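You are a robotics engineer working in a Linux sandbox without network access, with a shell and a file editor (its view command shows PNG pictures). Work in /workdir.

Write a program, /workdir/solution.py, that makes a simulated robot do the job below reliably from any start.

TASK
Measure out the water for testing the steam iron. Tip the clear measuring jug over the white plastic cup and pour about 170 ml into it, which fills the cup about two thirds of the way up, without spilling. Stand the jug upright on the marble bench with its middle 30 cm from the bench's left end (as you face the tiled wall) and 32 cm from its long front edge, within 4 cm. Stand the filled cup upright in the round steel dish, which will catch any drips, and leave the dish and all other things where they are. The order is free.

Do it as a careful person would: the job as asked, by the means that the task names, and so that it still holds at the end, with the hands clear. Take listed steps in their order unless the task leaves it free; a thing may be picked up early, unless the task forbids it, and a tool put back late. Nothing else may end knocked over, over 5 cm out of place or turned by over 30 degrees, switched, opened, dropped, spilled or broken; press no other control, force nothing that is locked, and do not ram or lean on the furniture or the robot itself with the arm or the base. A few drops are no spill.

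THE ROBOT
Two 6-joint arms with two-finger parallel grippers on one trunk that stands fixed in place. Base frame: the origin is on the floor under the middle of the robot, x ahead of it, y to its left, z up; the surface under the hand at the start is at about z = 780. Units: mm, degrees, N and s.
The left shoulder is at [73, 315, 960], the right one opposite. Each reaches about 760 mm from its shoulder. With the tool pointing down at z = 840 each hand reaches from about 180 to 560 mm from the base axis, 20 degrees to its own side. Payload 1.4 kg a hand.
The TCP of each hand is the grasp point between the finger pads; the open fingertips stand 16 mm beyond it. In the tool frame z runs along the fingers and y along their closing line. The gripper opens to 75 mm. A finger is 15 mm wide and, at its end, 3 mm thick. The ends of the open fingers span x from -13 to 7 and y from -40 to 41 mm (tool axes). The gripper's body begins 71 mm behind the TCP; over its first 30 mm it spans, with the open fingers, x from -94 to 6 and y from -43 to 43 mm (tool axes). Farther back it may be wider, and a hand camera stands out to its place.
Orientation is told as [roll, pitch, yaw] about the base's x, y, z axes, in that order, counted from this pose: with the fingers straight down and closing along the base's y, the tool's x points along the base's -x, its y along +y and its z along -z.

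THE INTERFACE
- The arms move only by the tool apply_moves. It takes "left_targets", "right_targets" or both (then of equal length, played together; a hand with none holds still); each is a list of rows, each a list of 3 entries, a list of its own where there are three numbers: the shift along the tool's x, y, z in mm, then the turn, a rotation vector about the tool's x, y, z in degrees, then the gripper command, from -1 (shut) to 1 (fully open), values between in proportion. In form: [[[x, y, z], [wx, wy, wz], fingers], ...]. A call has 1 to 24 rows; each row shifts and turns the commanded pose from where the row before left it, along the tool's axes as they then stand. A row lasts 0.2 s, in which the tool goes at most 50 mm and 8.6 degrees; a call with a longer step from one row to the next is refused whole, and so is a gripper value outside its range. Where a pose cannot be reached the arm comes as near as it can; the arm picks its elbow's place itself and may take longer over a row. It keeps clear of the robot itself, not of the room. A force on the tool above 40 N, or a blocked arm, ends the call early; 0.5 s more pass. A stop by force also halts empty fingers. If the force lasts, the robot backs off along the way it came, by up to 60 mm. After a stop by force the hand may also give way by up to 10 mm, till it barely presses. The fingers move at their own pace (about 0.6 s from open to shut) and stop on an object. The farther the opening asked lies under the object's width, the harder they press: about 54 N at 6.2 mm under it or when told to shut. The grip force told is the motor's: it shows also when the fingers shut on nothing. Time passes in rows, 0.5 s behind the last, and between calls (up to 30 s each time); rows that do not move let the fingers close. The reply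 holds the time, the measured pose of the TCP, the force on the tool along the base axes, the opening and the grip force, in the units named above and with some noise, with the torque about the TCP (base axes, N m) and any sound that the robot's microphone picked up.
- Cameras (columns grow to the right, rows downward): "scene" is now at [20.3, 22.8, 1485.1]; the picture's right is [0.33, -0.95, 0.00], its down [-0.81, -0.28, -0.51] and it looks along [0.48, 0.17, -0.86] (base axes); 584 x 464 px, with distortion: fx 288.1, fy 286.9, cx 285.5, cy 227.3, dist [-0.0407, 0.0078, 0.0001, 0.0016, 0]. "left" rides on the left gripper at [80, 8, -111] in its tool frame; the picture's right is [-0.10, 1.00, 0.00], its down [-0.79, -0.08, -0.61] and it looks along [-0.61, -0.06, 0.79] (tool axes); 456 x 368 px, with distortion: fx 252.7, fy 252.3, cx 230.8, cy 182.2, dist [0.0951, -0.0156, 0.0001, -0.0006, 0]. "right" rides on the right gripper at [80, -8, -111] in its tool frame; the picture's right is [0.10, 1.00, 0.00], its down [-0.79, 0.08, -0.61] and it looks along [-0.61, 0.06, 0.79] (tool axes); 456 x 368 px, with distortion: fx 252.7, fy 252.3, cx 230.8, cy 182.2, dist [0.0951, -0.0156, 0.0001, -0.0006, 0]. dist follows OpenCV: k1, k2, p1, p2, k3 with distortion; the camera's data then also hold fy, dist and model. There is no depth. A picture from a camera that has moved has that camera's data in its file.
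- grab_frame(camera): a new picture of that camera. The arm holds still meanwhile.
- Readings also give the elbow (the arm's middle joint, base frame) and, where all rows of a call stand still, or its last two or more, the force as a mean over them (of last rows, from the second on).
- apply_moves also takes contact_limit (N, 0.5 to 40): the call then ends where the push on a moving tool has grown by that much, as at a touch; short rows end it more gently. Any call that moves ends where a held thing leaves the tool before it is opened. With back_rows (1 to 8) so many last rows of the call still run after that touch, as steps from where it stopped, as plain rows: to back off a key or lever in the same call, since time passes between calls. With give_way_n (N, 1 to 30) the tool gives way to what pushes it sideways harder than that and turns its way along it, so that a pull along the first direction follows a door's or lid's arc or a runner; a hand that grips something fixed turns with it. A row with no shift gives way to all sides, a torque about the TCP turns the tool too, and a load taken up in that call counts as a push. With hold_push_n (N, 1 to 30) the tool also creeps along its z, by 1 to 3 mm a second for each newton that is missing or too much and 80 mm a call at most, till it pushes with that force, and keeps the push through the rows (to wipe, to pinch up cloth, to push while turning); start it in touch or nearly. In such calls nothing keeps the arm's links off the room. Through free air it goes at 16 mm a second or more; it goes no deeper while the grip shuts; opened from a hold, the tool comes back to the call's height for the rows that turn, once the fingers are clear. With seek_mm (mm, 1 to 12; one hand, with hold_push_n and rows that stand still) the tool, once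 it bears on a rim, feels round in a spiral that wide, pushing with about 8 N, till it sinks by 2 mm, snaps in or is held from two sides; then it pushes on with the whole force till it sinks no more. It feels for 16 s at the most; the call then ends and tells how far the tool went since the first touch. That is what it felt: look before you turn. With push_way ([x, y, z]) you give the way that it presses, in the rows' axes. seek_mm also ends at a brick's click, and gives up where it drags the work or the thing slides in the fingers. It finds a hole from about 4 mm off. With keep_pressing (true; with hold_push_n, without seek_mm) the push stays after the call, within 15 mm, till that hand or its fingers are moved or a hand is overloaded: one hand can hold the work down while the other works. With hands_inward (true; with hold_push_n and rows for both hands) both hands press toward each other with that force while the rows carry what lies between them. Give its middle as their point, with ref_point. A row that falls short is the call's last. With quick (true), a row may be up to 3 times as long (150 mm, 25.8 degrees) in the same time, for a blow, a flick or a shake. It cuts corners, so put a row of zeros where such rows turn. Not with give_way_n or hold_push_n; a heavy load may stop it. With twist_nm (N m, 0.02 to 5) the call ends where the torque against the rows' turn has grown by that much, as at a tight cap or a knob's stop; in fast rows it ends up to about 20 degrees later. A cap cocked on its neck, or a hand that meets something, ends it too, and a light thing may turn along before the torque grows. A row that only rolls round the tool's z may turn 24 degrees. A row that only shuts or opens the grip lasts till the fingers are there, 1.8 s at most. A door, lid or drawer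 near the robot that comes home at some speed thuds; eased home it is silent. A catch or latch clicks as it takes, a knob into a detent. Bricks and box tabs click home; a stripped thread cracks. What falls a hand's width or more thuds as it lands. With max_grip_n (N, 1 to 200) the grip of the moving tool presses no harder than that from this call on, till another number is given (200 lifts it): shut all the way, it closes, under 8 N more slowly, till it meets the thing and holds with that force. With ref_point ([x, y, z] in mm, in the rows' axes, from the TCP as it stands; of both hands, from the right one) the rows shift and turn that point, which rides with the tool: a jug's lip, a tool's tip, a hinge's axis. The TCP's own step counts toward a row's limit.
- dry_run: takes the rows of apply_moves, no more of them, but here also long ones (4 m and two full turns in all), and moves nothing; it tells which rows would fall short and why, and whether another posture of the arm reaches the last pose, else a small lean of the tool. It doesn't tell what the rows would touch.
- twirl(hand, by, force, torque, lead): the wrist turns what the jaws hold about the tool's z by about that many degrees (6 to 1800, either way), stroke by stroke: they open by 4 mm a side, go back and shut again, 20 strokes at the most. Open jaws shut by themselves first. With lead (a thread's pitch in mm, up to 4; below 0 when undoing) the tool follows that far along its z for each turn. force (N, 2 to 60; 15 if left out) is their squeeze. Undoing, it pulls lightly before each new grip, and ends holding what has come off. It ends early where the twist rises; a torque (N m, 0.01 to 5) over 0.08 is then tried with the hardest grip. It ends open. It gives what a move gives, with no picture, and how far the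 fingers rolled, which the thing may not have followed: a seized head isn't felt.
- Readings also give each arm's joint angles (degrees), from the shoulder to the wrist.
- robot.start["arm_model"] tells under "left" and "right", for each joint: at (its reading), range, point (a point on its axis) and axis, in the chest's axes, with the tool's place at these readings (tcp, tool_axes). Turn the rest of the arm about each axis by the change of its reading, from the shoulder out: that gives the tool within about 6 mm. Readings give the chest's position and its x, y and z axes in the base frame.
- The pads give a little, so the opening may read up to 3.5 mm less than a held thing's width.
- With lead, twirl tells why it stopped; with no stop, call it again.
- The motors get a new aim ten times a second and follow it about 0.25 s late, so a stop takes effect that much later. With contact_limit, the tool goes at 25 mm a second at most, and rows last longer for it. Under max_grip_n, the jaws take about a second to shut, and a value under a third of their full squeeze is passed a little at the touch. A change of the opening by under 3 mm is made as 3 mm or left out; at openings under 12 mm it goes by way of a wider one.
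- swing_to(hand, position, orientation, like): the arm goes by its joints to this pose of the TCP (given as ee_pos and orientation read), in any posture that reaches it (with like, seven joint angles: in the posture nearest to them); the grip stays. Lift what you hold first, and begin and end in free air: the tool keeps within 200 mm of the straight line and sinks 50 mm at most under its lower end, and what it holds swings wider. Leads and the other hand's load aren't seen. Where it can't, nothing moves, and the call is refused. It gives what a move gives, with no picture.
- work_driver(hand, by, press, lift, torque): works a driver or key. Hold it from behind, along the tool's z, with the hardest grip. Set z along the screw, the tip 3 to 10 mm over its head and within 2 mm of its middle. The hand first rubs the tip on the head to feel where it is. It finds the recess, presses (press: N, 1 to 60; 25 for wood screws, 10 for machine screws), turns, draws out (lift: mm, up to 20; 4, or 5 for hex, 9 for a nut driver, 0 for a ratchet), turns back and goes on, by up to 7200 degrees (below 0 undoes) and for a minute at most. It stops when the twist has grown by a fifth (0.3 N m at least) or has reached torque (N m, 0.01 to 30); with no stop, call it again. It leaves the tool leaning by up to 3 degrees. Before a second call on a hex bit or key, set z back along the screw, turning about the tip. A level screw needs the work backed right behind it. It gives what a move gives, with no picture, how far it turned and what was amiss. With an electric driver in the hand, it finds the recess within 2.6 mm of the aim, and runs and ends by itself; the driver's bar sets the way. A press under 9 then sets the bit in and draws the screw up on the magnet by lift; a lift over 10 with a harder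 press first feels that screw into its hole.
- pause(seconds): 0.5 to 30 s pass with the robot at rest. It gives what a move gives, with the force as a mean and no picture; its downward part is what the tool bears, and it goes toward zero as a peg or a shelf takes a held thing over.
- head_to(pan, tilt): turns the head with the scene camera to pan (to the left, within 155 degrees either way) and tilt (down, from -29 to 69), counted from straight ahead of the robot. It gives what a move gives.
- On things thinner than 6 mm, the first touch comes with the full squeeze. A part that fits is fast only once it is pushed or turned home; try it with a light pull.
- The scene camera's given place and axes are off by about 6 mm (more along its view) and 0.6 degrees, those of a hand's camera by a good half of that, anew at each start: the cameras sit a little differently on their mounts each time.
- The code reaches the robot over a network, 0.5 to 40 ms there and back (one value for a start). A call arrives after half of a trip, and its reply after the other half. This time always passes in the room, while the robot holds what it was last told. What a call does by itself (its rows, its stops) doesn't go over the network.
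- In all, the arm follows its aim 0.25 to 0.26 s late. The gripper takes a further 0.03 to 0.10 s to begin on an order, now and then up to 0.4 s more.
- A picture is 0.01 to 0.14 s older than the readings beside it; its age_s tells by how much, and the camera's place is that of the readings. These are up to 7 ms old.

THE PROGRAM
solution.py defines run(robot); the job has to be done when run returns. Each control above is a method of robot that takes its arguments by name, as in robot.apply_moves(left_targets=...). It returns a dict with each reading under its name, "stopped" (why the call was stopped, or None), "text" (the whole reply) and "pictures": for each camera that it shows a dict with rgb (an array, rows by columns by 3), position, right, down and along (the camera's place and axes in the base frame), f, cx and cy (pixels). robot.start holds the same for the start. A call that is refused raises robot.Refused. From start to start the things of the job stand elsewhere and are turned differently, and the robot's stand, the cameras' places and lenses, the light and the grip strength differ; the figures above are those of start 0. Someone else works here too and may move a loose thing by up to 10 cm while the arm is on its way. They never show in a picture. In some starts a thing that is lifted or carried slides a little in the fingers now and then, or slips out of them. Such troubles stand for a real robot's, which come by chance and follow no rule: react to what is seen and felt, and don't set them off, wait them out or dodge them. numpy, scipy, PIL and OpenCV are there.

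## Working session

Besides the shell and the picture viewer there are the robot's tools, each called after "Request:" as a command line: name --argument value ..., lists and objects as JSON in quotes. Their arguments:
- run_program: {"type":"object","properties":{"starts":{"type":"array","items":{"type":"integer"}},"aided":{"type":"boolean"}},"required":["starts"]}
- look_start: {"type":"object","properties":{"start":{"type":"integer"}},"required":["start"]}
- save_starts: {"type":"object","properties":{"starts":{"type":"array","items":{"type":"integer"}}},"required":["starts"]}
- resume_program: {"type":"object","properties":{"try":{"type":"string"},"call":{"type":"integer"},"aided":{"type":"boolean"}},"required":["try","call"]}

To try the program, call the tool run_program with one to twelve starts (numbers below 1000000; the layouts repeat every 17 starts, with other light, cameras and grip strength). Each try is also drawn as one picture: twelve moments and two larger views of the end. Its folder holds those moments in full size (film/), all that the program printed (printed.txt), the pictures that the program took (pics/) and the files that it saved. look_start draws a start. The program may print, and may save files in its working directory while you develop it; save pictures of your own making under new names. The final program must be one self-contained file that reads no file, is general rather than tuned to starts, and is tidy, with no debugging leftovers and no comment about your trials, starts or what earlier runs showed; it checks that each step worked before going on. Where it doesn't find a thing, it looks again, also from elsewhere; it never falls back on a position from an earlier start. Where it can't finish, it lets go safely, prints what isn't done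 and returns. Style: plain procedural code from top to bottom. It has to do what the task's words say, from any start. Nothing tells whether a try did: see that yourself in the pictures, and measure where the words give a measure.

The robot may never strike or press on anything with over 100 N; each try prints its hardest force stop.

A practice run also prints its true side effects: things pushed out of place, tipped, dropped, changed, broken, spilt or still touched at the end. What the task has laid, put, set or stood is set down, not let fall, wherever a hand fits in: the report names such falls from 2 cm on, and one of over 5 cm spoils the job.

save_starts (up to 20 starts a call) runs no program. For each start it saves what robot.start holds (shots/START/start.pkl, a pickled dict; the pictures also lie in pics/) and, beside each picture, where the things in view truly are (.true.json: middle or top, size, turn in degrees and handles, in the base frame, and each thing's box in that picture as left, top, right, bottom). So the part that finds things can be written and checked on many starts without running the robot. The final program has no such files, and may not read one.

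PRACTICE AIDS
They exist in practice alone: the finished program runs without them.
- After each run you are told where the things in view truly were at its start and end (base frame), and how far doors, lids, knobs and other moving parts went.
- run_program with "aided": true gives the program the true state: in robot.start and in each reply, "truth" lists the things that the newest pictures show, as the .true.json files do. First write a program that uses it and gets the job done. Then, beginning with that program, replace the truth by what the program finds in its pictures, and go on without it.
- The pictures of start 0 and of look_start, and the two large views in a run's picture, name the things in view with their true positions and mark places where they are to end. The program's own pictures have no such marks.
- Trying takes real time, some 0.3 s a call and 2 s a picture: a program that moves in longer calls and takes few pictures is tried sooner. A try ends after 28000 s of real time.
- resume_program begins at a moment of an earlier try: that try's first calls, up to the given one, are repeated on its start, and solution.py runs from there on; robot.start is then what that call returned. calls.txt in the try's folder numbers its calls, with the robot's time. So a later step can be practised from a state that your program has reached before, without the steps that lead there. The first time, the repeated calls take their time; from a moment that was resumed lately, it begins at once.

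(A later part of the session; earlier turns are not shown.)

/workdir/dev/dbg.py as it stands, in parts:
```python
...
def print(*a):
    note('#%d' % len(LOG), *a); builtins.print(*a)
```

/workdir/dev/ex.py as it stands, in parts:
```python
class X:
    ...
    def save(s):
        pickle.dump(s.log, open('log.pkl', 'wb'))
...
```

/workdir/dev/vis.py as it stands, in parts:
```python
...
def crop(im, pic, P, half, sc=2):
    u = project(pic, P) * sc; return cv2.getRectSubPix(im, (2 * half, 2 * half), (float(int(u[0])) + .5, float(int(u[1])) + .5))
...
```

Request:
run_program --starts '[260,261,262,263,264,265,266,267,268,269,270,271]'

```text
start 260: the program ran to its end; ended at 286 s after 182 calls; force stops 0; side effects: none; picture: runs/085_start260/film.png
truly, at the start (base frame, mm): measuring jug middle [535.0, 290.0, 852.0], turned -82.0 degrees; plastic cup middle [482.0, 39.0, 830.0], turned 11.0 degrees; marble bench top top [710.0, 110.0, 780.0], turned -90.0 degrees; screw dish top [393.0, -173.0, 794.0], turned -89.0 degrees; steel parts dish middle [393.0, -173.0, 801.0], turned -89.0 degrees
truly, at the end (base frame, mm): measuring jug middle [603.0, 194.0, 852.0], turned -130.0 degrees; plastic cup middle [394.0, -177.0, 844.0], turned 30.0 degrees; marble bench top top [710.0, 110.0, 780.0], turned -90.0 degrees
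truly, parts that move: large fibre router front antenna turns from 4 (shut) to 95 (open) degrees: 4.4 at the start, 4.4 to 4.4 on the way, 4.4 at the end
A step did not work: the jug has slid in the fingers

start 261: the program ran to its end; ended at 196 s after 142 calls; force stops 0; side effects: none; picture: runs/085_start261/film.png
truly, at the start (base frame, mm): measuring jug middle [473.0, 254.0, 852.0], turned 49.0 degrees; plastic cup middle [383.0, -127.0, 830.0], turned -160.0 degrees; marble bench top top [710.0, 10.0, 780.0], turned -90.0 degrees; screw dish top [412.0, -332.0, 794.0], turned -83.0 degrees; steel parts dish middle [412.0, -332.0, 801.0], turned -83.0 degrees
truly, at the end (base frame, mm): measuring jug middle [607.0, 107.0, 852.0], turned 73.0 degrees; plastic cup middle [414.0, -323.0, 844.0], turned 103.0 degrees; marble bench top top [710.0, 10.0, 780.0], turned -90.0 degrees; steel parts dish middle [412.0, -332.0, 801.0], turned -83.0 degrees
truly, parts that move: large fibre router front antenna turns from 4 (shut) to 95 (open) degrees: 4.4 at the start, 4.4 to 4.4 on the way, 4.4 at the end; bit case lid turns from 0 (shut) to 165 (open) degrees: -0 at the start, -0 to -0 on the way, -0 at the end

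start 262: the program ran to its end; ended at 199 s after 143 calls; force stops 0; side effects: none; picture: runs/085_start262/film.png
truly, at the start (base frame, mm): measuring jug middle [514.0, 200.0, 852.0], turned -80.0 degrees; plastic cup middle [469.0, 2.0, 830.0], turned 72.0 degrees; marble bench top top [710.0, 110.0, 780.0], turned -90.0 degrees; screw dish top [442.0, -240.0, 794.0], turned 147.0 degrees; steel parts dish middle [442.0, -240.0, 801.0], turned 147.0 degrees
truly, at the end (base frame, mm): measuring jug middle [597.0, 192.0, 852.0], turned -108.0 degrees; plastic cup middle [446.0, -241.0, 844.0], turned 15.0 degrees; marble bench top top [710.0, 110.0, 780.0], turned -90.0 degrees; screw dish top [442.0, -240.0, 794.0], turned 147.0 degrees
truly, parts that move: large fibre router front antenna turns from 4 (shut) to 95 (open) degrees: 4.4 at the start, 4.4 to 4.4 on the way, 4.4 at the end; bit case lid turns from 0 (shut) to 165 (open) degrees: -0 at the start, -0 to -0 on the way, -0 at the end

start 263: the program ran to its end; ended at 190 s after 141 calls; force stops 0; side effects: none; picture: runs/085_start263/film.png
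truly, at the start (base frame, mm): measuring jug middle [527.0, 253.0, 852.0], turned 99.0 degrees; plastic cup middle [451.0, -69.0, 830.0], turned -98.0 degrees; marble bench top top [810.0, 10.0, 780.0], turned -90.0 degrees; screw dish top [444.0, -238.0, 794.0], turned -10.0 degrees; steel parts dish middle [444.0, -238.0, 801.0], turned -10.0 degrees
truly, at the end (base frame, mm): measuring jug middle [693.0, 102.0, 852.0], turned 76.0 degrees; plastic cup middle [444.0, -240.0, 844.0], turned -92.0 degrees; marble bench top top [810.0, 10.0, 780.0], turned -90.0 degrees
truly, parts that move: large fibre router front antenna turns from 4 (shut) to 95 (open) degrees: 4.4 at the start, 4.4 to 4.4 on the way, 4.4 at the end

start 264: the program ran to its end; ended at 266 s after 172 calls; force stops 0; side effects: none; picture: runs/085_start264/film.png
truly, at the start (base frame, mm): measuring jug middle [574.0, 79.0, 852.0], turned 118.0 degrees; plastic cup middle [578.0, -133.0, 830.0], turned -106.0 degrees; marble bench top top [778.0, 226.0, 780.0], turned -45.0 degrees; screw dish top [744.0, -231.0, 794.0], turned -96.0 degrees; steel parts dish middle [744.0, -231.0, 801.0], turned -96.0 degrees
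truly, at the end (base frame, mm): measuring jug middle [643.0, 213.0, 852.0], turned 89.0 degrees; plastic cup middle [740.0, -227.0, 844.0], turned -120.0 degrees; screw dish top [744.0, -231.0, 794.0], turned -96.0 degrees
truly, parts that move: large fibre router front antenna turns from 4 (shut) to 95 (open) degrees: 4.4 at the start, 4.4 to 4.4 on the way, 4.4 at the end
A step did not work: the left hand lost its hold

start 265: the program ran to its end; ended at 427 s after 251 calls; force stops 0; side effects: none; picture: runs/085_start265/film.png
truly, at the start (base frame, mm): measuring jug middle [453.0, 272.0, 852.0], turned -94.0 degrees; plastic cup middle [415.0, 98.0, 830.0], turned 126.0 degrees; marble bench top top [660.0, 160.0, 780.0], turned -90.0 degrees; screw dish top [364.0, -211.0, 794.0], turned 2.0 degrees; steel parts dish middle [364.0, -211.0, 801.0], turned 2.0 degrees; iron heel cover middle [792.0, -393.0, 813.0], turned -112.0 degrees; bit case lid middle [829.0, -250.0, 819.0], turned to -0.0 degrees (shut 0.0, open 165.0); screwdriver bit case middle [826.0, -242.0, 810.0], turned -63.0 degrees
truly, at the end (base frame, mm): measuring jug middle [554.0, 267.0, 852.0], turned 91.0 degrees; plastic cup middle [356.0, -218.0, 844.0], turned 126.0 degrees; marble bench top top [660.0, 160.0, 780.0], turned -90.0 degrees; steel parts dish middle [364.0, -211.0, 801.0], turned 2.0 degrees
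truly, parts that move: bit case lid turns from 0 (shut) to 165 (open) degrees: -0 at the start, -0 to -0 on the way, -0 at the end; large fibre router front antenna turns from 4 (shut) to 95 (open) degrees: 4.4 at the start, 4.4 to 4.4 on the way, 4.4 at the end
A step did not work: the jug has slid in the fingers
A step did not work: the cup has slid in the fingers

start 266: the program ran to its end; ended at 219 s after 145 calls; force stops 0; side effects: none; picture: runs/085_start266/film.png
truly, at the start (base frame, mm): measuring jug middle [422.0, 161.0, 852.0], turned -162.0 degrees; plastic cup middle [415.0, -47.0, 830.0], turned 115.0 degrees; marble bench top top [760.0, 60.0, 780.0], turned -90.0 degrees; screw dish top [509.0, -297.0, 794.0], turned -166.0 degrees; steel parts dish middle [509.0, -297.0, 801.0], turned -166.0 degrees
truly, at the end (base frame, mm): measuring jug middle [659.0, 168.0, 852.0], turned 84.0 degrees; plastic cup middle [509.0, -300.0, 844.0], turned 80.0 degrees; marble bench top top [760.0, 60.0, 780.0], turned -90.0 degrees; screw dish top [509.0, -297.0, 794.0], turned -166.0 degrees
truly, parts that move: large fibre router front antenna turns from 4 (shut) to 95 (open) degrees: 4.4 at the start, 4.4 to 4.4 on the way, 4.4 at the end; bit case lid turns from 0 (shut) to 165 (open) degrees: -0 at the start, -0 to -0 on the way, -0 at the end

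start 267: the program ran to its end; ended at 200 s after 150 calls; force stops 0; side effects: none; picture: runs/085_start267/film.png
truly, at the start (base frame, mm): measuring jug middle [512.0, 399.0, 852.0], turned 133.0 degrees; plastic cup middle [427.0, 83.0, 830.0], turned 139.0 degrees; marble bench top top [760.0, 160.0, 780.0], turned -90.0 degrees; screw dish top [434.0, -165.0, 794.0], turned -87.0 degrees; steel parts dish middle [434.0, -165.0, 801.0], turned -87.0 degrees
truly, at the end (base frame, mm): measuring jug middle [670.0, 255.0, 852.0], turned 99.0 degrees; plastic cup middle [437.0, -168.0, 844.0], turned 141.0 degrees; marble bench top top [760.0, 160.0, 780.0], turned -90.0 degrees
truly, parts that move: large fibre router front antenna turns from 4 (shut) to 95 (open) degrees: 4.4 at the start, 4.4 to 4.4 on the way, 4.4 at the end

start 268: the program ran to its end; ended at 247 s after 171 calls; force stops 0; side effects: none; picture: runs/085_start268/film.png
truly, at the start (base frame, mm): measuring jug middle [127.0, 587.0, 852.0], turned 131.0 degrees; plastic cup middle [277.0, 202.0, 830.0], turned -39.0 degrees; screw dish top [456.0, 149.0, 794.0], turned -81.0 degrees; steel parts dish middle [456.0, 149.0, 801.0], turned -81.0 degrees
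truly, at the end (base frame, mm): measuring jug middle [246.0, 608.0, 852.0], turned 123.0 degrees; plastic cup middle [453.0, 146.0, 844.0], turned -77.0 degrees; marble bench top top [389.0, 615.0, 780.0], turned -45.0 degrees
truly, parts that move: large fibre router front antenna turns from 4 (shut) to 95 (open) degrees: 4.4 at the start, 4.4 to 4.4 on the way, 4.4 at the end; bit case lid turns from 0 (shut) to 165 (open) degrees: -0 at the start, -0 to -0 on the way, -0 at the end

start 269: the program ran to its end; ended at 192 s after 139 calls; force stops 0; side effects: none; picture: runs/085_start269/film.png
truly, at the start (base frame, mm): measuring jug middle [532.0, 253.0, 852.0], turned 37.0 degrees; plastic cup middle [430.0, 71.0, 830.0], turned -112.0 degrees; marble bench top top [760.0, 160.0, 780.0], turned -90.0 degrees; screw dish top [406.0, -160.0, 794.0], turned 63.0 degrees; steel parts dish middle [406.0, -160.0, 801.0], turned 63.0 degrees
truly, at the end (base frame, mm): measuring jug middle [651.0, 257.0, 852.0], turned 96.0 degrees; plastic cup middle [405.0, -160.0, 844.0], turned -110.0 degrees; marble bench top top [760.0, 160.0, 780.0], turned -90.0 degrees
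truly, parts that move: large fibre router front antenna turns from 4 (shut) to 95 (open) degrees: 4.4 at the start, 4.4 to 4.4 on the way, 4.4 at the end

start 270: the program ran to its end; ended at 193 s after 143 calls; force stops 0; side effects: none; picture: runs/085_start270/film.png
truly, at the start (base frame, mm): measuring jug middle [428.0, 267.0, 852.0], turned 118.0 degrees; plastic cup middle [473.0, -24.0, 830.0], turned 48.0 degrees; marble bench top top [710.0, 160.0, 780.0], turned -90.0 degrees; screw dish top [430.0, -216.0, 794.0], turned -20.0 degrees; steel parts dish middle [430.0, -216.0, 801.0], turned -20.0 degrees; iron heel cover middle [842.0, -393.0, 813.0], turned -112.0 degrees
truly, at the end (base frame, mm): measuring jug middle [602.0, 261.0, 852.0], turned 83.0 degrees; plastic cup middle [435.0, -219.0, 844.0], turned 56.0 degrees; marble bench top top [710.0, 160.0, 780.0], turned -90.0 degrees; screw dish top [430.0, -216.0, 794.0], turned -20.0 degrees
truly, parts that move: large fibre router front antenna turns from 4 (shut) to 95 (open) degrees: 4.4 at the start, 4.4 to 4.4 on the way, 4.4 at the end; bit case lid turns from 0 (shut) to 165 (open) degrees: -0 at the start, -0 to -0 on the way, -0 at the end

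start 271: the program ran to its end; ended at 210 s after 138 calls; force stops 0; side effects: none; picture: runs/085_start271/film.png
truly, at the start (base frame, mm): measuring jug middle [600.0, 232.0, 852.0], turned -157.0 degrees; plastic cup middle [582.0, 80.0, 830.0], turned 141.0 degrees; marble bench top top [760.0, 160.0, 780.0], turned -90.0 degrees; screw dish top [465.0, -233.0, 794.0], turned -99.0 degrees; steel parts dish middle [465.0, -233.0, 801.0], turned -99.0 degrees
truly, at the end (base frame, mm): measuring jug middle [650.0, 237.0, 852.0], turned -127.0 degrees; plastic cup middle [458.0, -241.0, 844.0], turned 130.0 degrees; marble bench top top [760.0, 160.0, 780.0], turned -90.0 degrees
truly, parts that move: large fibre router front antenna turns from 4 (shut) to 95 (open) degrees: 4.4 at the start, 4.4 to 4.4 on the way, 4.4 at the end; bit case lid turns from 0 (shut) to 165 (open) degrees: -0 at the start, -0 to -0 on the way, -0 at the end
```

```bash
cd /workdir/dev; python lv.py 085; cat lv.py; ls ../runs/085_start264 ../runs/085_start264/film
```

```text
085_start260 pic 147_right fit 0.71 level 64.5 mm vol 164 ml
085_start261 pic 098_right fit 0.67 level 68.5 mm vol 177 ml
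085_start262 pic 102_right fit 0.70 level 67.5 mm vol 174 ml
085_start263 pic 098_right fit 0.67 level 67.5 mm vol 174 ml
085_start264 pic 134_right fit 0.58 level 67.5 mm vol 174 ml
085_start265 pic 188_right fit 0.68 level 69.0 mm vol 179 ml
085_start266 pic 107_right fit 0.62 level 67.0 mm vol 172 ml
085_start267 pic 102_right fit 0.65 level 67.5 mm vol 174 ml
085_start268 pic 110_right fit 0.69 level 69.5 mm vol 180 ml
085_start269 pic 095_right fit 0.60 level 68.5 mm vol 177 ml
085_start270 pic 103_right fit 0.65 level 66.0 mm vol 169 ml
085_start271 pic 092_right fit 0.66 level 68.0 mm vol 175 ml
# lv.py RUNNO : water left in the cup after the pour, from the last watching picture of each try; writes /tmp/lv.png
import sys, glob, json, itertools
sys.path.insert(0, '/workdir/dev/old')
from final_067 import *
from PIL import Image
tiles = []
for d in sorted(glob.glob('/workdir/runs/%s_*' % sys.argv[1]), key=lambda s: int(s.split('start')[1])):
    files = sorted(glob.glob(d + '/pics/*_right.json'))
    metas = [json.load(open(f)) for f in files]
    groups, cur = [], [0]
    for k in range(1, len(files)):
        if np.linalg.norm(np.subtract(metas[k]['position'], metas[k - 1]['position'])) < 3: cur.append(k)
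        else: groups.append(cur); cur = [k]
    groups.append(cur)
    if not [g for g in groups if len(g) > 3]: print(d, 'NO POUR'); continue
    k = [g for g in groups if len(g) > 3][-1][-1]
    m = dict(metas[k], rgb=np.array(Image.open(files[k][:-5] + '.png').convert('RGB')))
    p = study(m)
    best = None
    pos = np.array(m['position'])
    truth = json.load(open('/workdir/shots/%d/pics/000_scene.true.json' % (int(d.split('start')[1]) % 17)))['things']
    cands = [np.array([*t['centre'][:2], 780.0]) for t in truth if t['name'] == 'plastic cup'] * 2
    if not cands: print(d, 'no truth'); continue
    best = best_of([search(p, near_cup_outline, c, np.eye(3), [13, 13, 10, 3, 3, 0, 0], None, 15, 200) for c in cands])
    best = best_of([best] + [fit(p, near_cup_outline, best['foot'], best['axes'], [4, 4, 4, 1.5, 1.5, 0, 0], None, 21, 400) for _ in range(2)])
    h = waterline(p, best)
    print(d.split('/')[-1], 'pic', files[k][-14:-5], 'fit %.2f level %.1f mm vol %.0f ml' % (best['score'], h, cup_volume(h)))
    K = np.array([[m['f'], 0, m['cx']], [0, m['fy'], m['cy']], [0, 0, 1.0]])
    im = cv2.undistort(m['rgb'], K, np.array(m['dist'], float))
    u = project(p, best['foot'] + 70 * UP)
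    t = cv2.resize(cv2.getRectSubPix(im, (150, 150), (float(u[0]), float(u[1]))), None, fx=2, fy=2, interpolation=cv2.INTER_CUBIC)[::-1, ::-1].copy()
    cv2.putText(t, '%s %.0f' % (d.split('start')[1], cup_volume(h)), (4, 18), 0, 0.6, (255, 0, 0), 2)
    tiles.append(t)
while len(tiles) % 4: tiles.append(0 * tiles[0])
Image.fromarray(np.vstack([np.hstack(tiles[i:i + 4]) for i in range(0, len(tiles), 4)])).save('/tmp/lv.png')
../runs/085_start264:
calls.txt
film
film.png
pics
printed.txt
solution.py

../runs/085_start264/film:
00_0s.png
01_14s.png
02_44s.png
03_57s.png
04_87s.png
05_108s.png
06_132s.png
07_156s.png
08_191s.png
09_219s.png
10_244s.png
11_266s.png
```

View /workdir/runs/085_start264/film.png

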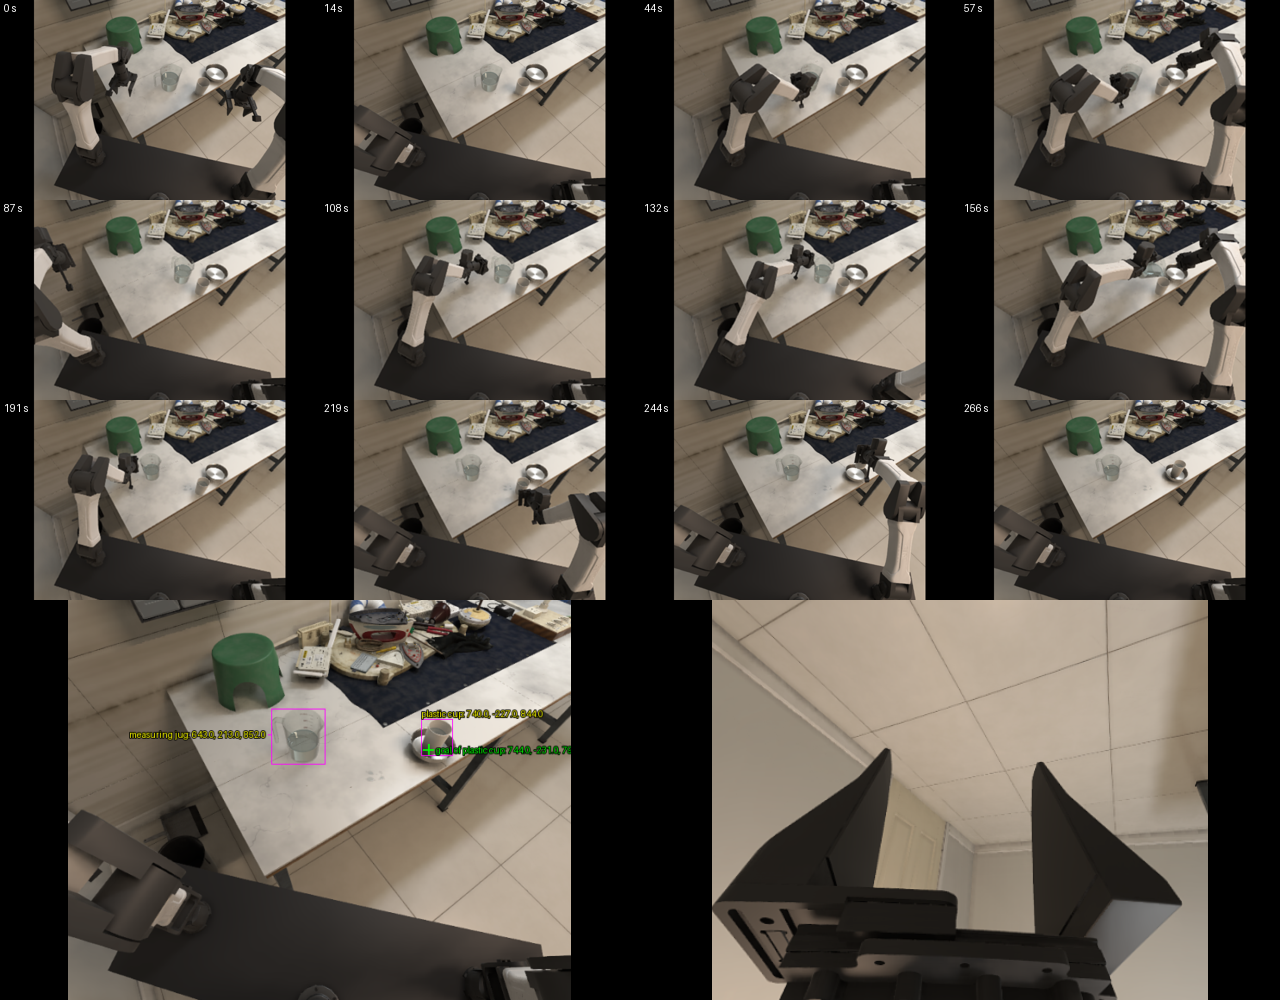

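```bash
cd /workdir; python - <<'E'
from PIL import Image
import numpy as np
fs=['01_14s','04_87s','08_191s','11_266s']
ims=[Image.open('runs/085_start264/film/%s.png'%f).convert('RGB') for f in fs]
print(ims[0].size)
W,H=ims[0].size
box=(int(W*0.42),int(H*0.2),int(W*0.82),int(H*0.55))
t=[np.array(i.crop(box).resize(((box[2]-box[0])*3,(box[3]-box[1])*3),Image.BICUBIC)) for i in ims]
Image.fromarray(np.vstack([np.hstack(t[:2]),np.hstack(t[2:])])).save('/tmp/c264.png')
E
cat runs/085_start264/printed.txt; sed -n 25,75p runs/085_start264/calls.txt | cut -c1-150
```

```text
(640, 400)
A step did not work: the left hand lost its hold
25 59.3 s swing_to
26 60.1 s swing_to
27 60.9 s swing_to
28 61.7 s swing_to
29 62.5 s swing_to
30 63.3 s swing_to
31 64.1 s swing_to
32 64.9 s swing_to
33 66.1 s pause
34 66.7 s swing_to
35 68.4 s apply_moves
36 71.2 s apply_moves
37 72.0 s swing_to
38 77.5 s apply_moves
39 81.6 s apply_moves
40 87.0 s apply_moves
41 90.8 s apply_moves
42 91.8 s head_to
43 91.8 s grab_frame
44 98.3 s apply_moves
45 101.5 s apply_moves
46 101.5 s grab_frame
47 108.1 s apply_moves
48 109.0 s apply_moves
49 110.1 s apply_moves
50 110.1 s grab_frame
51 114.8 s apply_moves
52 115.9 s apply_moves
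53 116.0 s grab_frame
54 119.5 s apply_moves
55 120.7 s apply_moves
56 121.8 s apply_moves
57 123.0 s apply_moves
58 124.7 s apply_moves
59 124.7 s grab_frame
60 132.1 s apply_moves
61 136.2 s apply_moves
62 136.3 s grab_frame
63 137.7 s swing_to
64 138.4 s swing_to
65 139.2 s swing_to
66 139.9 s swing_to
67 140.7 s swing_to
68 141.6 s swing_to
69 142.4 s swing_to
70 143.2 s swing_to
71 144.0 s swing_to
72 144.7 s swing_to
73 144.8 s grab_frame
74 147.4 s swing_to
75 147.4 s grab_frame
```

View /tmp/lv.png

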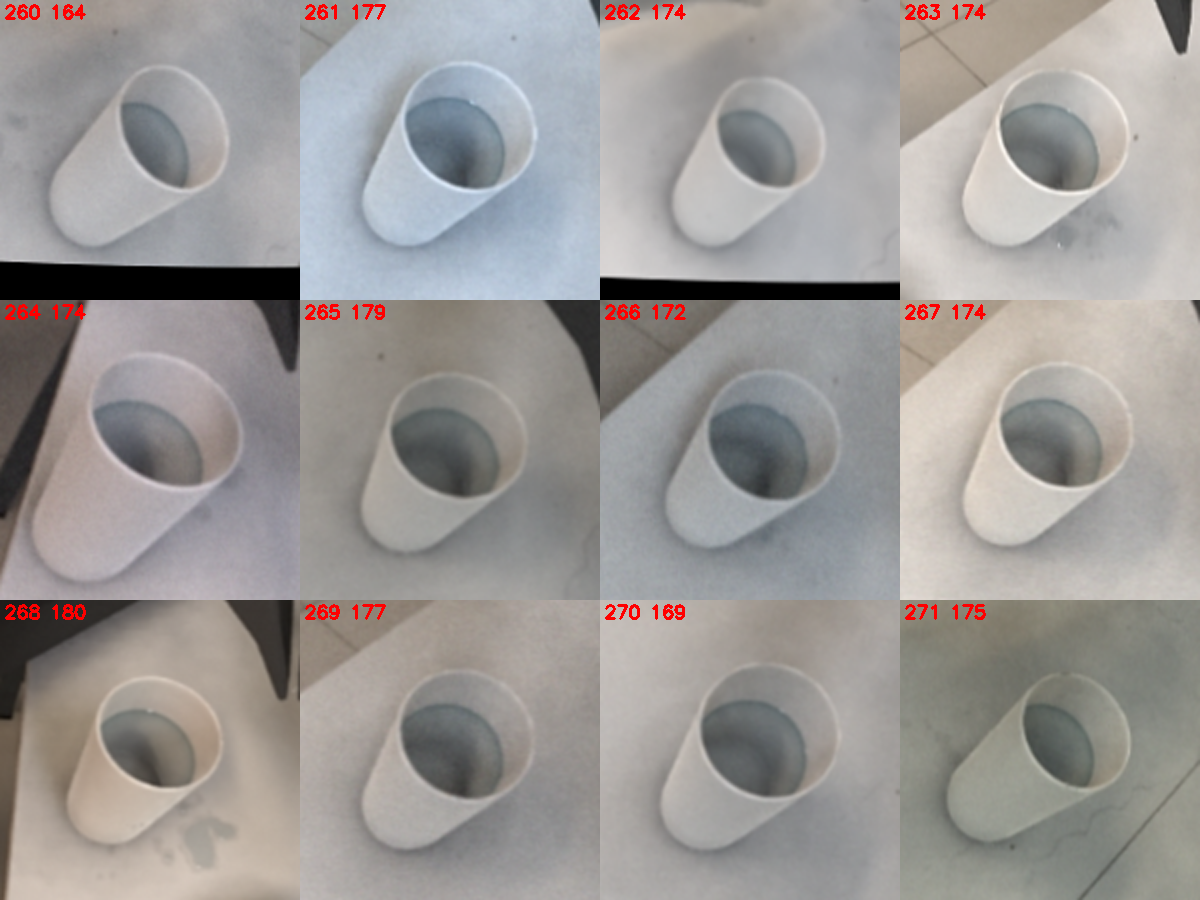

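View /tmp/c264.png

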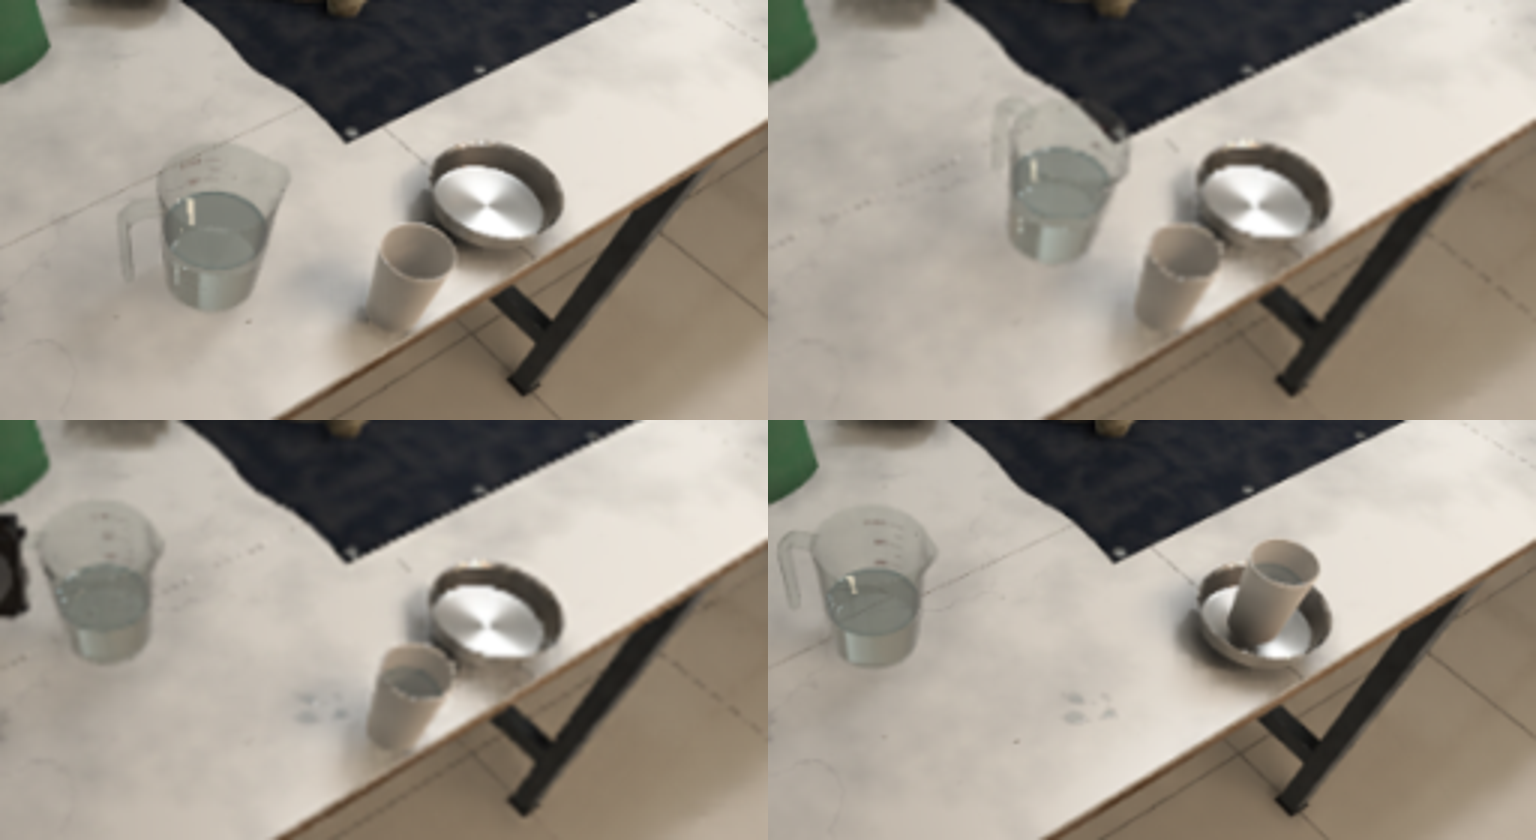

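```bash
cd /workdir; python - <<'E'
import numpy as np
R={260:((603,194),(600,200),(394,-177),(393,-173)),261:((607,107),(600,100),(414,-323),(412,-332)),262:((597,192),(600,200),(446,-241),(442,-240)),
263:((693,102),(700,100),(444,-240),(444,-238)),264:((643,213),(637,212),(740,-227),(744,-231)),265:((554,267),(550,250),(356,-218),(364,-211)),
266:((659,168),(650,150),(509,-300),(509,-297)),267:((670,255),(650,250),(437,-168),(434,-165)),268:((246,608),(247,601),(453,146),(456,149)),
269:((651,257),(650,250),(405,-160),(406,-160)),270:((602,261),(600,250),(435,-219),(430,-216)),271:((650,237),(650,250),(458,-241),(465,-233))}
for s,(j,g,c,d) in R.items(): print(s,'jug off %.0f  cup off %.0f'%(np.hypot(*np.subtract(j,g)),np.hypot(*np.subtract(c,d))))
E
```

```text
260 jug off 7  cup off 4
261 jug off 10  cup off 9
262 jug off 9  cup off 4
263 jug off 7  cup off 2
264 jug off 6  cup off 6
265 jug off 17  cup off 11
266 jug off 20  cup off 3
267 jug off 21  cup off 4
268 jug off 7  cup off 4
269 jug off 7  cup off 1
270 jug off 11  cup off 6
271 jug off 13  cup off 11
```

Request:
run_program --starts '[272,273,274,275,276,277,278,279,280,281,282,283]'

```text
start 272: the program ran to its end; ended at 217 s after 152 calls; force stops 0; side effects: none; picture: runs/086_start272/film.png
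truly, at the start (base frame, mm): measuring jug middle [513.0, 380.0, 852.0], turned -144.0 degrees; plastic cup middle [418.0, 80.0, 830.0], turned -14.0 degrees; marble bench top top [760.0, 160.0, 780.0], turned -90.0 degrees; screw dish top [484.0, -141.0, 794.0], turned 176.0 degrees; steel parts dish middle [484.0, -141.0, 801.0], turned 176.0 degrees
truly, at the end (base frame, mm): measuring jug middle [655.0, 254.0, 852.0], turned 92.0 degrees; plastic cup middle [486.0, -144.0, 844.0], turned -35.0 degrees; marble bench top top [760.0, 160.0, 780.0], turned -90.0 degrees; screw dish top [484.0, -141.0, 794.0], turned 176.0 degrees
truly, parts that move: large fibre router front antenna turns from 4 (shut) to 95 (open) degrees: 4.4 at the start, 4.4 to 4.4 on the way, 4.4 at the end

start 273: the program ran to its end; ended at 233 s after 165 calls; force stops 0; side effects: none; picture: runs/086_start273/film.png
truly, at the start (base frame, mm): measuring jug middle [568.0, 210.0, 852.0], turned -138.0 degrees; plastic cup middle [414.0, 42.0, 830.0], turned 167.0 degrees; marble bench top top [810.0, 110.0, 780.0], turned -90.0 degrees; screw dish top [514.0, -225.0, 794.0], turned -90.0 degrees; steel parts dish middle [514.0, -225.0, 801.0], turned -90.0 degrees
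truly, at the end (base frame, mm): measuring jug middle [699.0, 191.0, 852.0], turned 85.0 degrees; plastic cup middle [512.0, -219.0, 844.0], turned 134.0 degrees; marble bench top top [810.0, 110.0, 780.0], turned -90.0 degrees
truly, parts that move: large fibre router front antenna turns from 4 (shut) to 95 (open) degrees: 4.4 at the start, 4.4 to 4.4 on the way, 4.4 at the end

start 274: the program ran to its end; ended at 193 s after 138 calls; force stops 0; side effects: none; picture: runs/086_start274/film.png
truly, at the start (base frame, mm): measuring jug middle [471.0, 197.0, 852.0], turned 102.0 degrees; plastic cup middle [566.0, -99.0, 830.0], turned 93.0 degrees; marble bench top top [778.0, 226.0, 780.0], turned -45.0 degrees; screw dish top [762.0, -167.0, 794.0], turned -18.0 degrees; steel parts dish middle [762.0, -167.0, 801.0], turned -18.0 degrees
truly, at the end (base frame, mm): measuring jug middle [633.0, 224.0, 852.0], turned 88.0 degrees; plastic cup middle [765.0, -166.0, 844.0], turned 82.0 degrees; marble bench top top [778.0, 226.0, 780.0], turned -45.0 degrees; screw dish top [762.0, -167.0, 794.0], turned -18.0 degrees
truly, parts that move: large fibre router front antenna turns from 4 (shut) to 95 (open) degrees: 4.4 at the start, 4.4 to 4.4 on the way, 4.4 at the end

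start 275: the program ran to its end; ended at 190 s after 140 calls; force stops 0; side effects: none; picture: runs/086_start275/film.png
truly, at the start (base frame, mm): measuring jug middle [465.0, 337.0, 852.0], turned -130.0 degrees; plastic cup middle [479.0, 64.0, 830.0], turned 81.0 degrees; marble bench top top [710.0, 160.0, 780.0], turned -90.0 degrees; screw dish top [439.0, -106.0, 794.0], turned 5.0 degrees; steel parts dish middle [439.0, -106.0, 801.0], turned 5.0 degrees; iron heel cover middle [842.0, -393.0, 813.0], turned -112.0 degrees
truly, at the end (base frame, mm): measuring jug middle [602.0, 253.0, 852.0], turned -106.0 degrees; plastic cup middle [438.0, -110.0, 844.0], turned 97.0 degrees; marble bench top top [710.0, 160.0, 780.0], turned -90.0 degrees
truly, parts that move: large fibre router front antenna turns from 4 (shut) to 95 (open) degrees: 4.4 at the start, 4.4 to 4.4 on the way, 4.4 at the end

start 276: the program ran to its end; ended at 196 s after 136 calls; force stops 0; side effects: none; picture: runs/086_start276/film.png
truly, at the start (base frame, mm): measuring jug middle [542.0, 297.0, 852.0], turned -71.0 degrees; plastic cup middle [526.0, 62.0, 830.0], turned -68.0 degrees; marble bench top top [710.0, 160.0, 780.0], turned -90.0 degrees; screw dish top [412.0, -232.0, 794.0], turned -121.0 degrees; steel parts dish middle [412.0, -232.0, 801.0], turned -121.0 degrees; iron heel cover middle [842.0, -393.0, 813.0], turned -112.0 degrees
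truly, at the end (base frame, mm): measuring jug middle [594.0, 242.0, 852.0], turned -119.0 degrees; plastic cup middle [415.0, -233.0, 844.0], turned -128.0 degrees; marble bench top top [710.0, 160.0, 780.0], turned -90.0 degrees
truly, parts that move: large fibre router front antenna turns from 4 (shut) to 95 (open) degrees: 4.4 at the start, 4.4 to 4.4 on the way, 4.4 at the end; bit case lid turns from 0 (shut) to 165 (open) degrees: -0 at the start, -0 to -0 on the way, -0 at the end

start 277: the program ran to its end; ended at 225 s after 151 calls; force stops 0; side effects: none; picture: runs/086_start277/film.png
truly, at the start (base frame, mm): measuring jug middle [535.0, 290.0, 852.0], turned -82.0 degrees; plastic cup middle [482.0, 39.0, 830.0], turned 11.0 degrees; marble bench top top [710.0, 110.0, 780.0], turned -90.0 degrees; screw dish top [393.0, -173.0, 794.0], turned -89.0 degrees; steel parts dish middle [393.0, -173.0, 801.0], turned -89.0 degrees
truly, at the end (base frame, mm): measuring jug middle [608.0, 199.0, 852.0], turned -120.0 degrees; plastic cup middle [383.0, -183.0, 844.0], turned 31.0 degrees; marble bench top top [710.0, 110.0, 780.0], turned -90.0 degrees
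truly, parts that move: large fibre router front antenna turns from 4 (shut) to 95 (open) degrees: 4.4 at the start, 4.4 to 4.4 on the way, 4.4 at the end

start 278: the program ran to its end; ended at 194 s after 140 calls; force stops 0; side effects: none; picture: runs/086_start278/film.png
truly, at the start (base frame, mm): measuring jug middle [473.0, 254.0, 852.0], turned 49.0 degrees; plastic cup middle [383.0, -127.0, 830.0], turned -160.0 degrees; marble bench top top [710.0, 10.0, 780.0], turned -90.0 degrees; screw dish top [412.0, -332.0, 794.0], turned -83.0 degrees; steel parts dish middle [412.0, -332.0, 801.0], turned -83.0 degrees
truly, at the end (base frame, mm): measuring jug middle [607.0, 107.0, 852.0], turned 73.0 degrees; plastic cup middle [410.0, -322.0, 844.0], turned 110.0 degrees; marble bench top top [710.0, 10.0, 780.0], turned -90.0 degrees; steel parts dish middle [412.0, -332.0, 801.0], turned -83.0 degrees
truly, parts that move: large fibre router front antenna turns from 4 (shut) to 95 (open) degrees: 4.4 at the start, 4.4 to 4.4 on the way, 4.4 at the end; bit case lid turns from 0 (shut) to 165 (open) degrees: -0 at the start, -0 to -0 on the way, -0 at the end

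start 279: the program ran to its end; ended at 199 s after 145 calls; force stops 0; side effects: none; picture: runs/086_start279/film.png
truly, at the start (base frame, mm): measuring jug middle [514.0, 200.0, 852.0], turned -80.0 degrees; plastic cup middle [469.0, 2.0, 830.0], turned 72.0 degrees; marble bench top top [710.0, 110.0, 780.0], turned -90.0 degrees; screw dish top [442.0, -240.0, 794.0], turned 147.0 degrees; steel parts dish middle [442.0, -240.0, 801.0], turned 147.0 degrees
truly, at the end (base frame, mm): measuring jug middle [596.0, 199.0, 852.0], turned -107.0 degrees; plastic cup middle [446.0, -244.0, 844.0], turned 75.0 degrees; marble bench top top [710.0, 110.0, 780.0], turned -90.0 degrees; screw dish top [442.0, -240.0, 794.0], turned 147.0 degrees
truly, parts that move: large fibre router front antenna turns from 4 (shut) to 95 (open) degrees: 4.4 at the start, 4.4 to 4.4 on the way, 4.4 at the end; bit case lid turns from 0 (shut) to 165 (open) degrees: -0 at the start, -0 to -0 on the way, -0 at the end

start 280: the program ran to its end; ended at 182 s after 130 calls; force stops 0; side effects: none; picture: runs/086_start280/film.png
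truly, at the start (base frame, mm): measuring jug middle [527.0, 253.0, 852.0], turned 99.0 degrees; plastic cup middle [451.0, -69.0, 830.0], turned -98.0 degrees; marble bench top top [810.0, 10.0, 780.0], turned -90.0 degrees; screw dish top [444.0, -238.0, 794.0], turned -10.0 degrees; steel parts dish middle [444.0, -238.0, 801.0], turned -10.0 degrees
truly, at the end (base frame, mm): measuring jug middle [696.0, 112.0, 852.0], turned 76.0 degrees; plastic cup middle [444.0, -238.0, 844.0], turned -90.0 degrees; marble bench top top [810.0, 10.0, 780.0], turned -90.0 degrees
truly, parts that move: large fibre router front antenna turns from 4 (shut) to 95 (open) degrees: 4.4 at the start, 4.4 to 4.4 on the way, 4.4 at the end

start 281: the program ran to its end; ended at 192 s after 139 calls; force stops 0; side effects: none; picture: runs/086_start281/film.png
truly, at the start (base frame, mm): measuring jug middle [574.0, 79.0, 852.0], turned 118.0 degrees; plastic cup middle [578.0, -133.0, 830.0], turned -106.0 degrees; marble bench top top [778.0, 226.0, 780.0], turned -45.0 degrees; screw dish top [744.0, -231.0, 794.0], turned -96.0 degrees; steel parts dish middle [744.0, -231.0, 801.0], turned -96.0 degrees
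truly, at the end (base frame, mm): measuring jug middle [645.0, 212.0, 852.0], turned 88.0 degrees; plastic cup middle [735.0, -224.0, 844.0], turned -121.0 degrees; marble bench top top [778.0, 226.0, 780.0], turned -45.0 degrees
truly, parts that move: large fibre router front antenna turns from 4 (shut) to 95 (open) degrees: 4.4 at the start, 4.4 to 4.4 on the way, 4.4 at the end

start 282: the program ran to its end; ended at 225 s after 150 calls; force stops 0; side effects: none; picture: runs/086_start282/film.png
truly, at the start (base frame, mm): measuring jug middle [453.0, 272.0, 852.0], turned -94.0 degrees; plastic cup middle [415.0, 98.0, 830.0], turned 126.0 degrees; marble bench top top [660.0, 160.0, 780.0], turned -90.0 degrees; screw dish top [364.0, -211.0, 794.0], turned 2.0 degrees; steel parts dish middle [364.0, -211.0, 801.0], turned 2.0 degrees; iron heel cover middle [792.0, -393.0, 813.0], turned -112.0 degrees; iron soleplate middle [763.0, -485.0, 815.0], turned 147.0 degrees; bit case lid middle [829.0, -250.0, 819.0], turned to -0.0 degrees (shut 0.0, open 165.0); screwdriver bit case middle [826.0, -242.0, 810.0], turned -63.0 degrees
truly, at the end (base frame, mm): measuring jug middle [556.0, 263.0, 852.0], turned 90.0 degrees; plastic cup middle [353.0, -213.0, 844.0], turned 126.0 degrees; marble bench top top [660.0, 160.0, 780.0], turned -90.0 degrees; steel parts dish middle [364.0, -211.0, 801.0], turned 2.0 degrees
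truly, parts that move: bit case lid turns from 0 (shut) to 165 (open) degrees: -0 at the start, -0 to -0 on the way, -0 at the end; large fibre router front antenna turns from 4 (shut) to 95 (open) degrees: 4.4 at the start, 4.4 to 4.4 on the way, 4.4 at the end

start 283: the program ran to its end; ended at 213 s after 144 calls; force stops 0; side effects: none; picture: runs/086_start283/film.png
truly, at the start (base frame, mm): measuring jug middle [422.0, 161.0, 852.0], turned -162.0 degrees; plastic cup middle [415.0, -47.0, 830.0], turned 115.0 degrees; marble bench top top [760.0, 60.0, 780.0], turned -90.0 degrees; screw dish top [509.0, -297.0, 794.0], turned -166.0 degrees; steel parts dish middle [509.0, -297.0, 801.0], turned -166.0 degrees
truly, at the end (base frame, mm): measuring jug middle [651.0, 164.0, 852.0], turned 82.0 degrees; plastic cup middle [513.0, -304.0, 844.0], turned 80.0 degrees; marble bench top top [760.0, 60.0, 780.0], turned -90.0 degrees; screw dish top [509.0, -297.0, 794.0], turned -166.0 degrees
truly, parts that move: large fibre router front antenna turns from 4 (shut) to 95 (open) degrees: 4.4 at the start, 4.4 to 4.4 on the way, 4.4 at the end; bit case lid turns from 0 (shut) to 165 (open) degrees: -0 at the start, -0 to -0 on the way, -0 at the end
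```

```bash
cd /workdir/dev; python lv.py 086
python - <<'E'
import numpy as np
R={272:((655,254),(650,250),(486,-144),(484,-141)),273:((699,191),(700,200),(512,-219),(514,-225)),274:((633,224),(637,212),(765,-166),(762,-167)),
275:((602,253),(600,250),(438,-110),(439,-106)),276:((594,242),(600,250),(415,-233),(412,-232)),277:((608,199),(600,200),(383,-183),(393,-173)),
278:((607,107),(600,100),(410,-322),(412,-332)),279:((596,199),(600,200),(446,-244),(442,-240)),280:((696,112),(700,100),(444,-238),(444,-238)),
281:((645,212),(637,212),(735,-224),(744,-231)),282:((556,263),(550,250),(353,-213),(364,-211)),283:((651,164),(650,150),(513,-304),(509,-297))}
for s,(j,g,c,d) in R.items(): print(s,'jug off %.0f  cup off %.0f'%(np.hypot(*np.subtract(j,g)),np.hypot(*np.subtract(c,d))))
E
cat ../runs/086_*/printed.txt; md5sum ../solution.py ../runs/085_start260/solution.py ../runs/086_start283/solution.py
python - <<'E'
from PIL import Image
import numpy as np, glob
t=[]
for s in range(272,284):
    f=sorted(glob.glob('/workdir/runs/086_start%d/film/*.png'%s))[-1]
    i=Image.open(f).convert('RGB'); W,H=i.size
    t.append(np.array(i.crop((190,40,570,280)).resize((418,264),Image.BICUBIC)))
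Image.fromarray(np.vstack([np.hstack(t[k:k+4]) for k in (0,4,8)])).save('/tmp/ends.png')
E
```

```text
086_start272 pic 114_right fit 0.71 level 66.0 mm vol 169 ml
086_start273 pic 122_right fit 0.68 level 67.5 mm vol 174 ml
086_start274 pic 096_right fit 0.70 level 68.5 mm vol 177 ml
086_start275 pic 095_right fit 0.71 level 69.5 mm vol 180 ml
086_start276 pic 095_right fit 0.68 level 68.0 mm vol 175 ml
086_start277 pic 103_right fit 0.72 level 67.0 mm vol 172 ml
086_start278 pic 098_right fit 0.68 level 69.5 mm vol 180 ml
086_start279 pic 101_right fit 0.70 level 69.0 mm vol 179 ml
086_start280 pic 090_right fit 0.59 level 66.0 mm vol 169 ml
086_start281 pic 095_right fit 0.69 level 65.0 mm vol 165 ml
086_start282 pic 109_right fit 0.68 level 66.5 mm vol 170 ml
086_start283 pic 107_right fit 0.72 level 67.5 mm vol 174 ml
272 jug off 6  cup off 4
273 jug off 9  cup off 6
274 jug off 13  cup off 3
275 jug off 4  cup off 4
276 jug off 10  cup off 3
277 jug off 8  cup off 14
278 jug off 10  cup off 10
279 jug off 4  cup off 6
280 jug off 13  cup off 0
281 jug off 8  cup off 11
282 jug off 14  cup off 11
283 jug off 14  cup off 8
fa4677aba72ed9ecde198bf1da01d243  ../solution.py
fa4677aba72ed9ecde198bf1da01d243  ../runs/085_start260/solution.py
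fa4677aba72ed9ecde198bf1da01d243  ../runs/086_start283/solution.py
```

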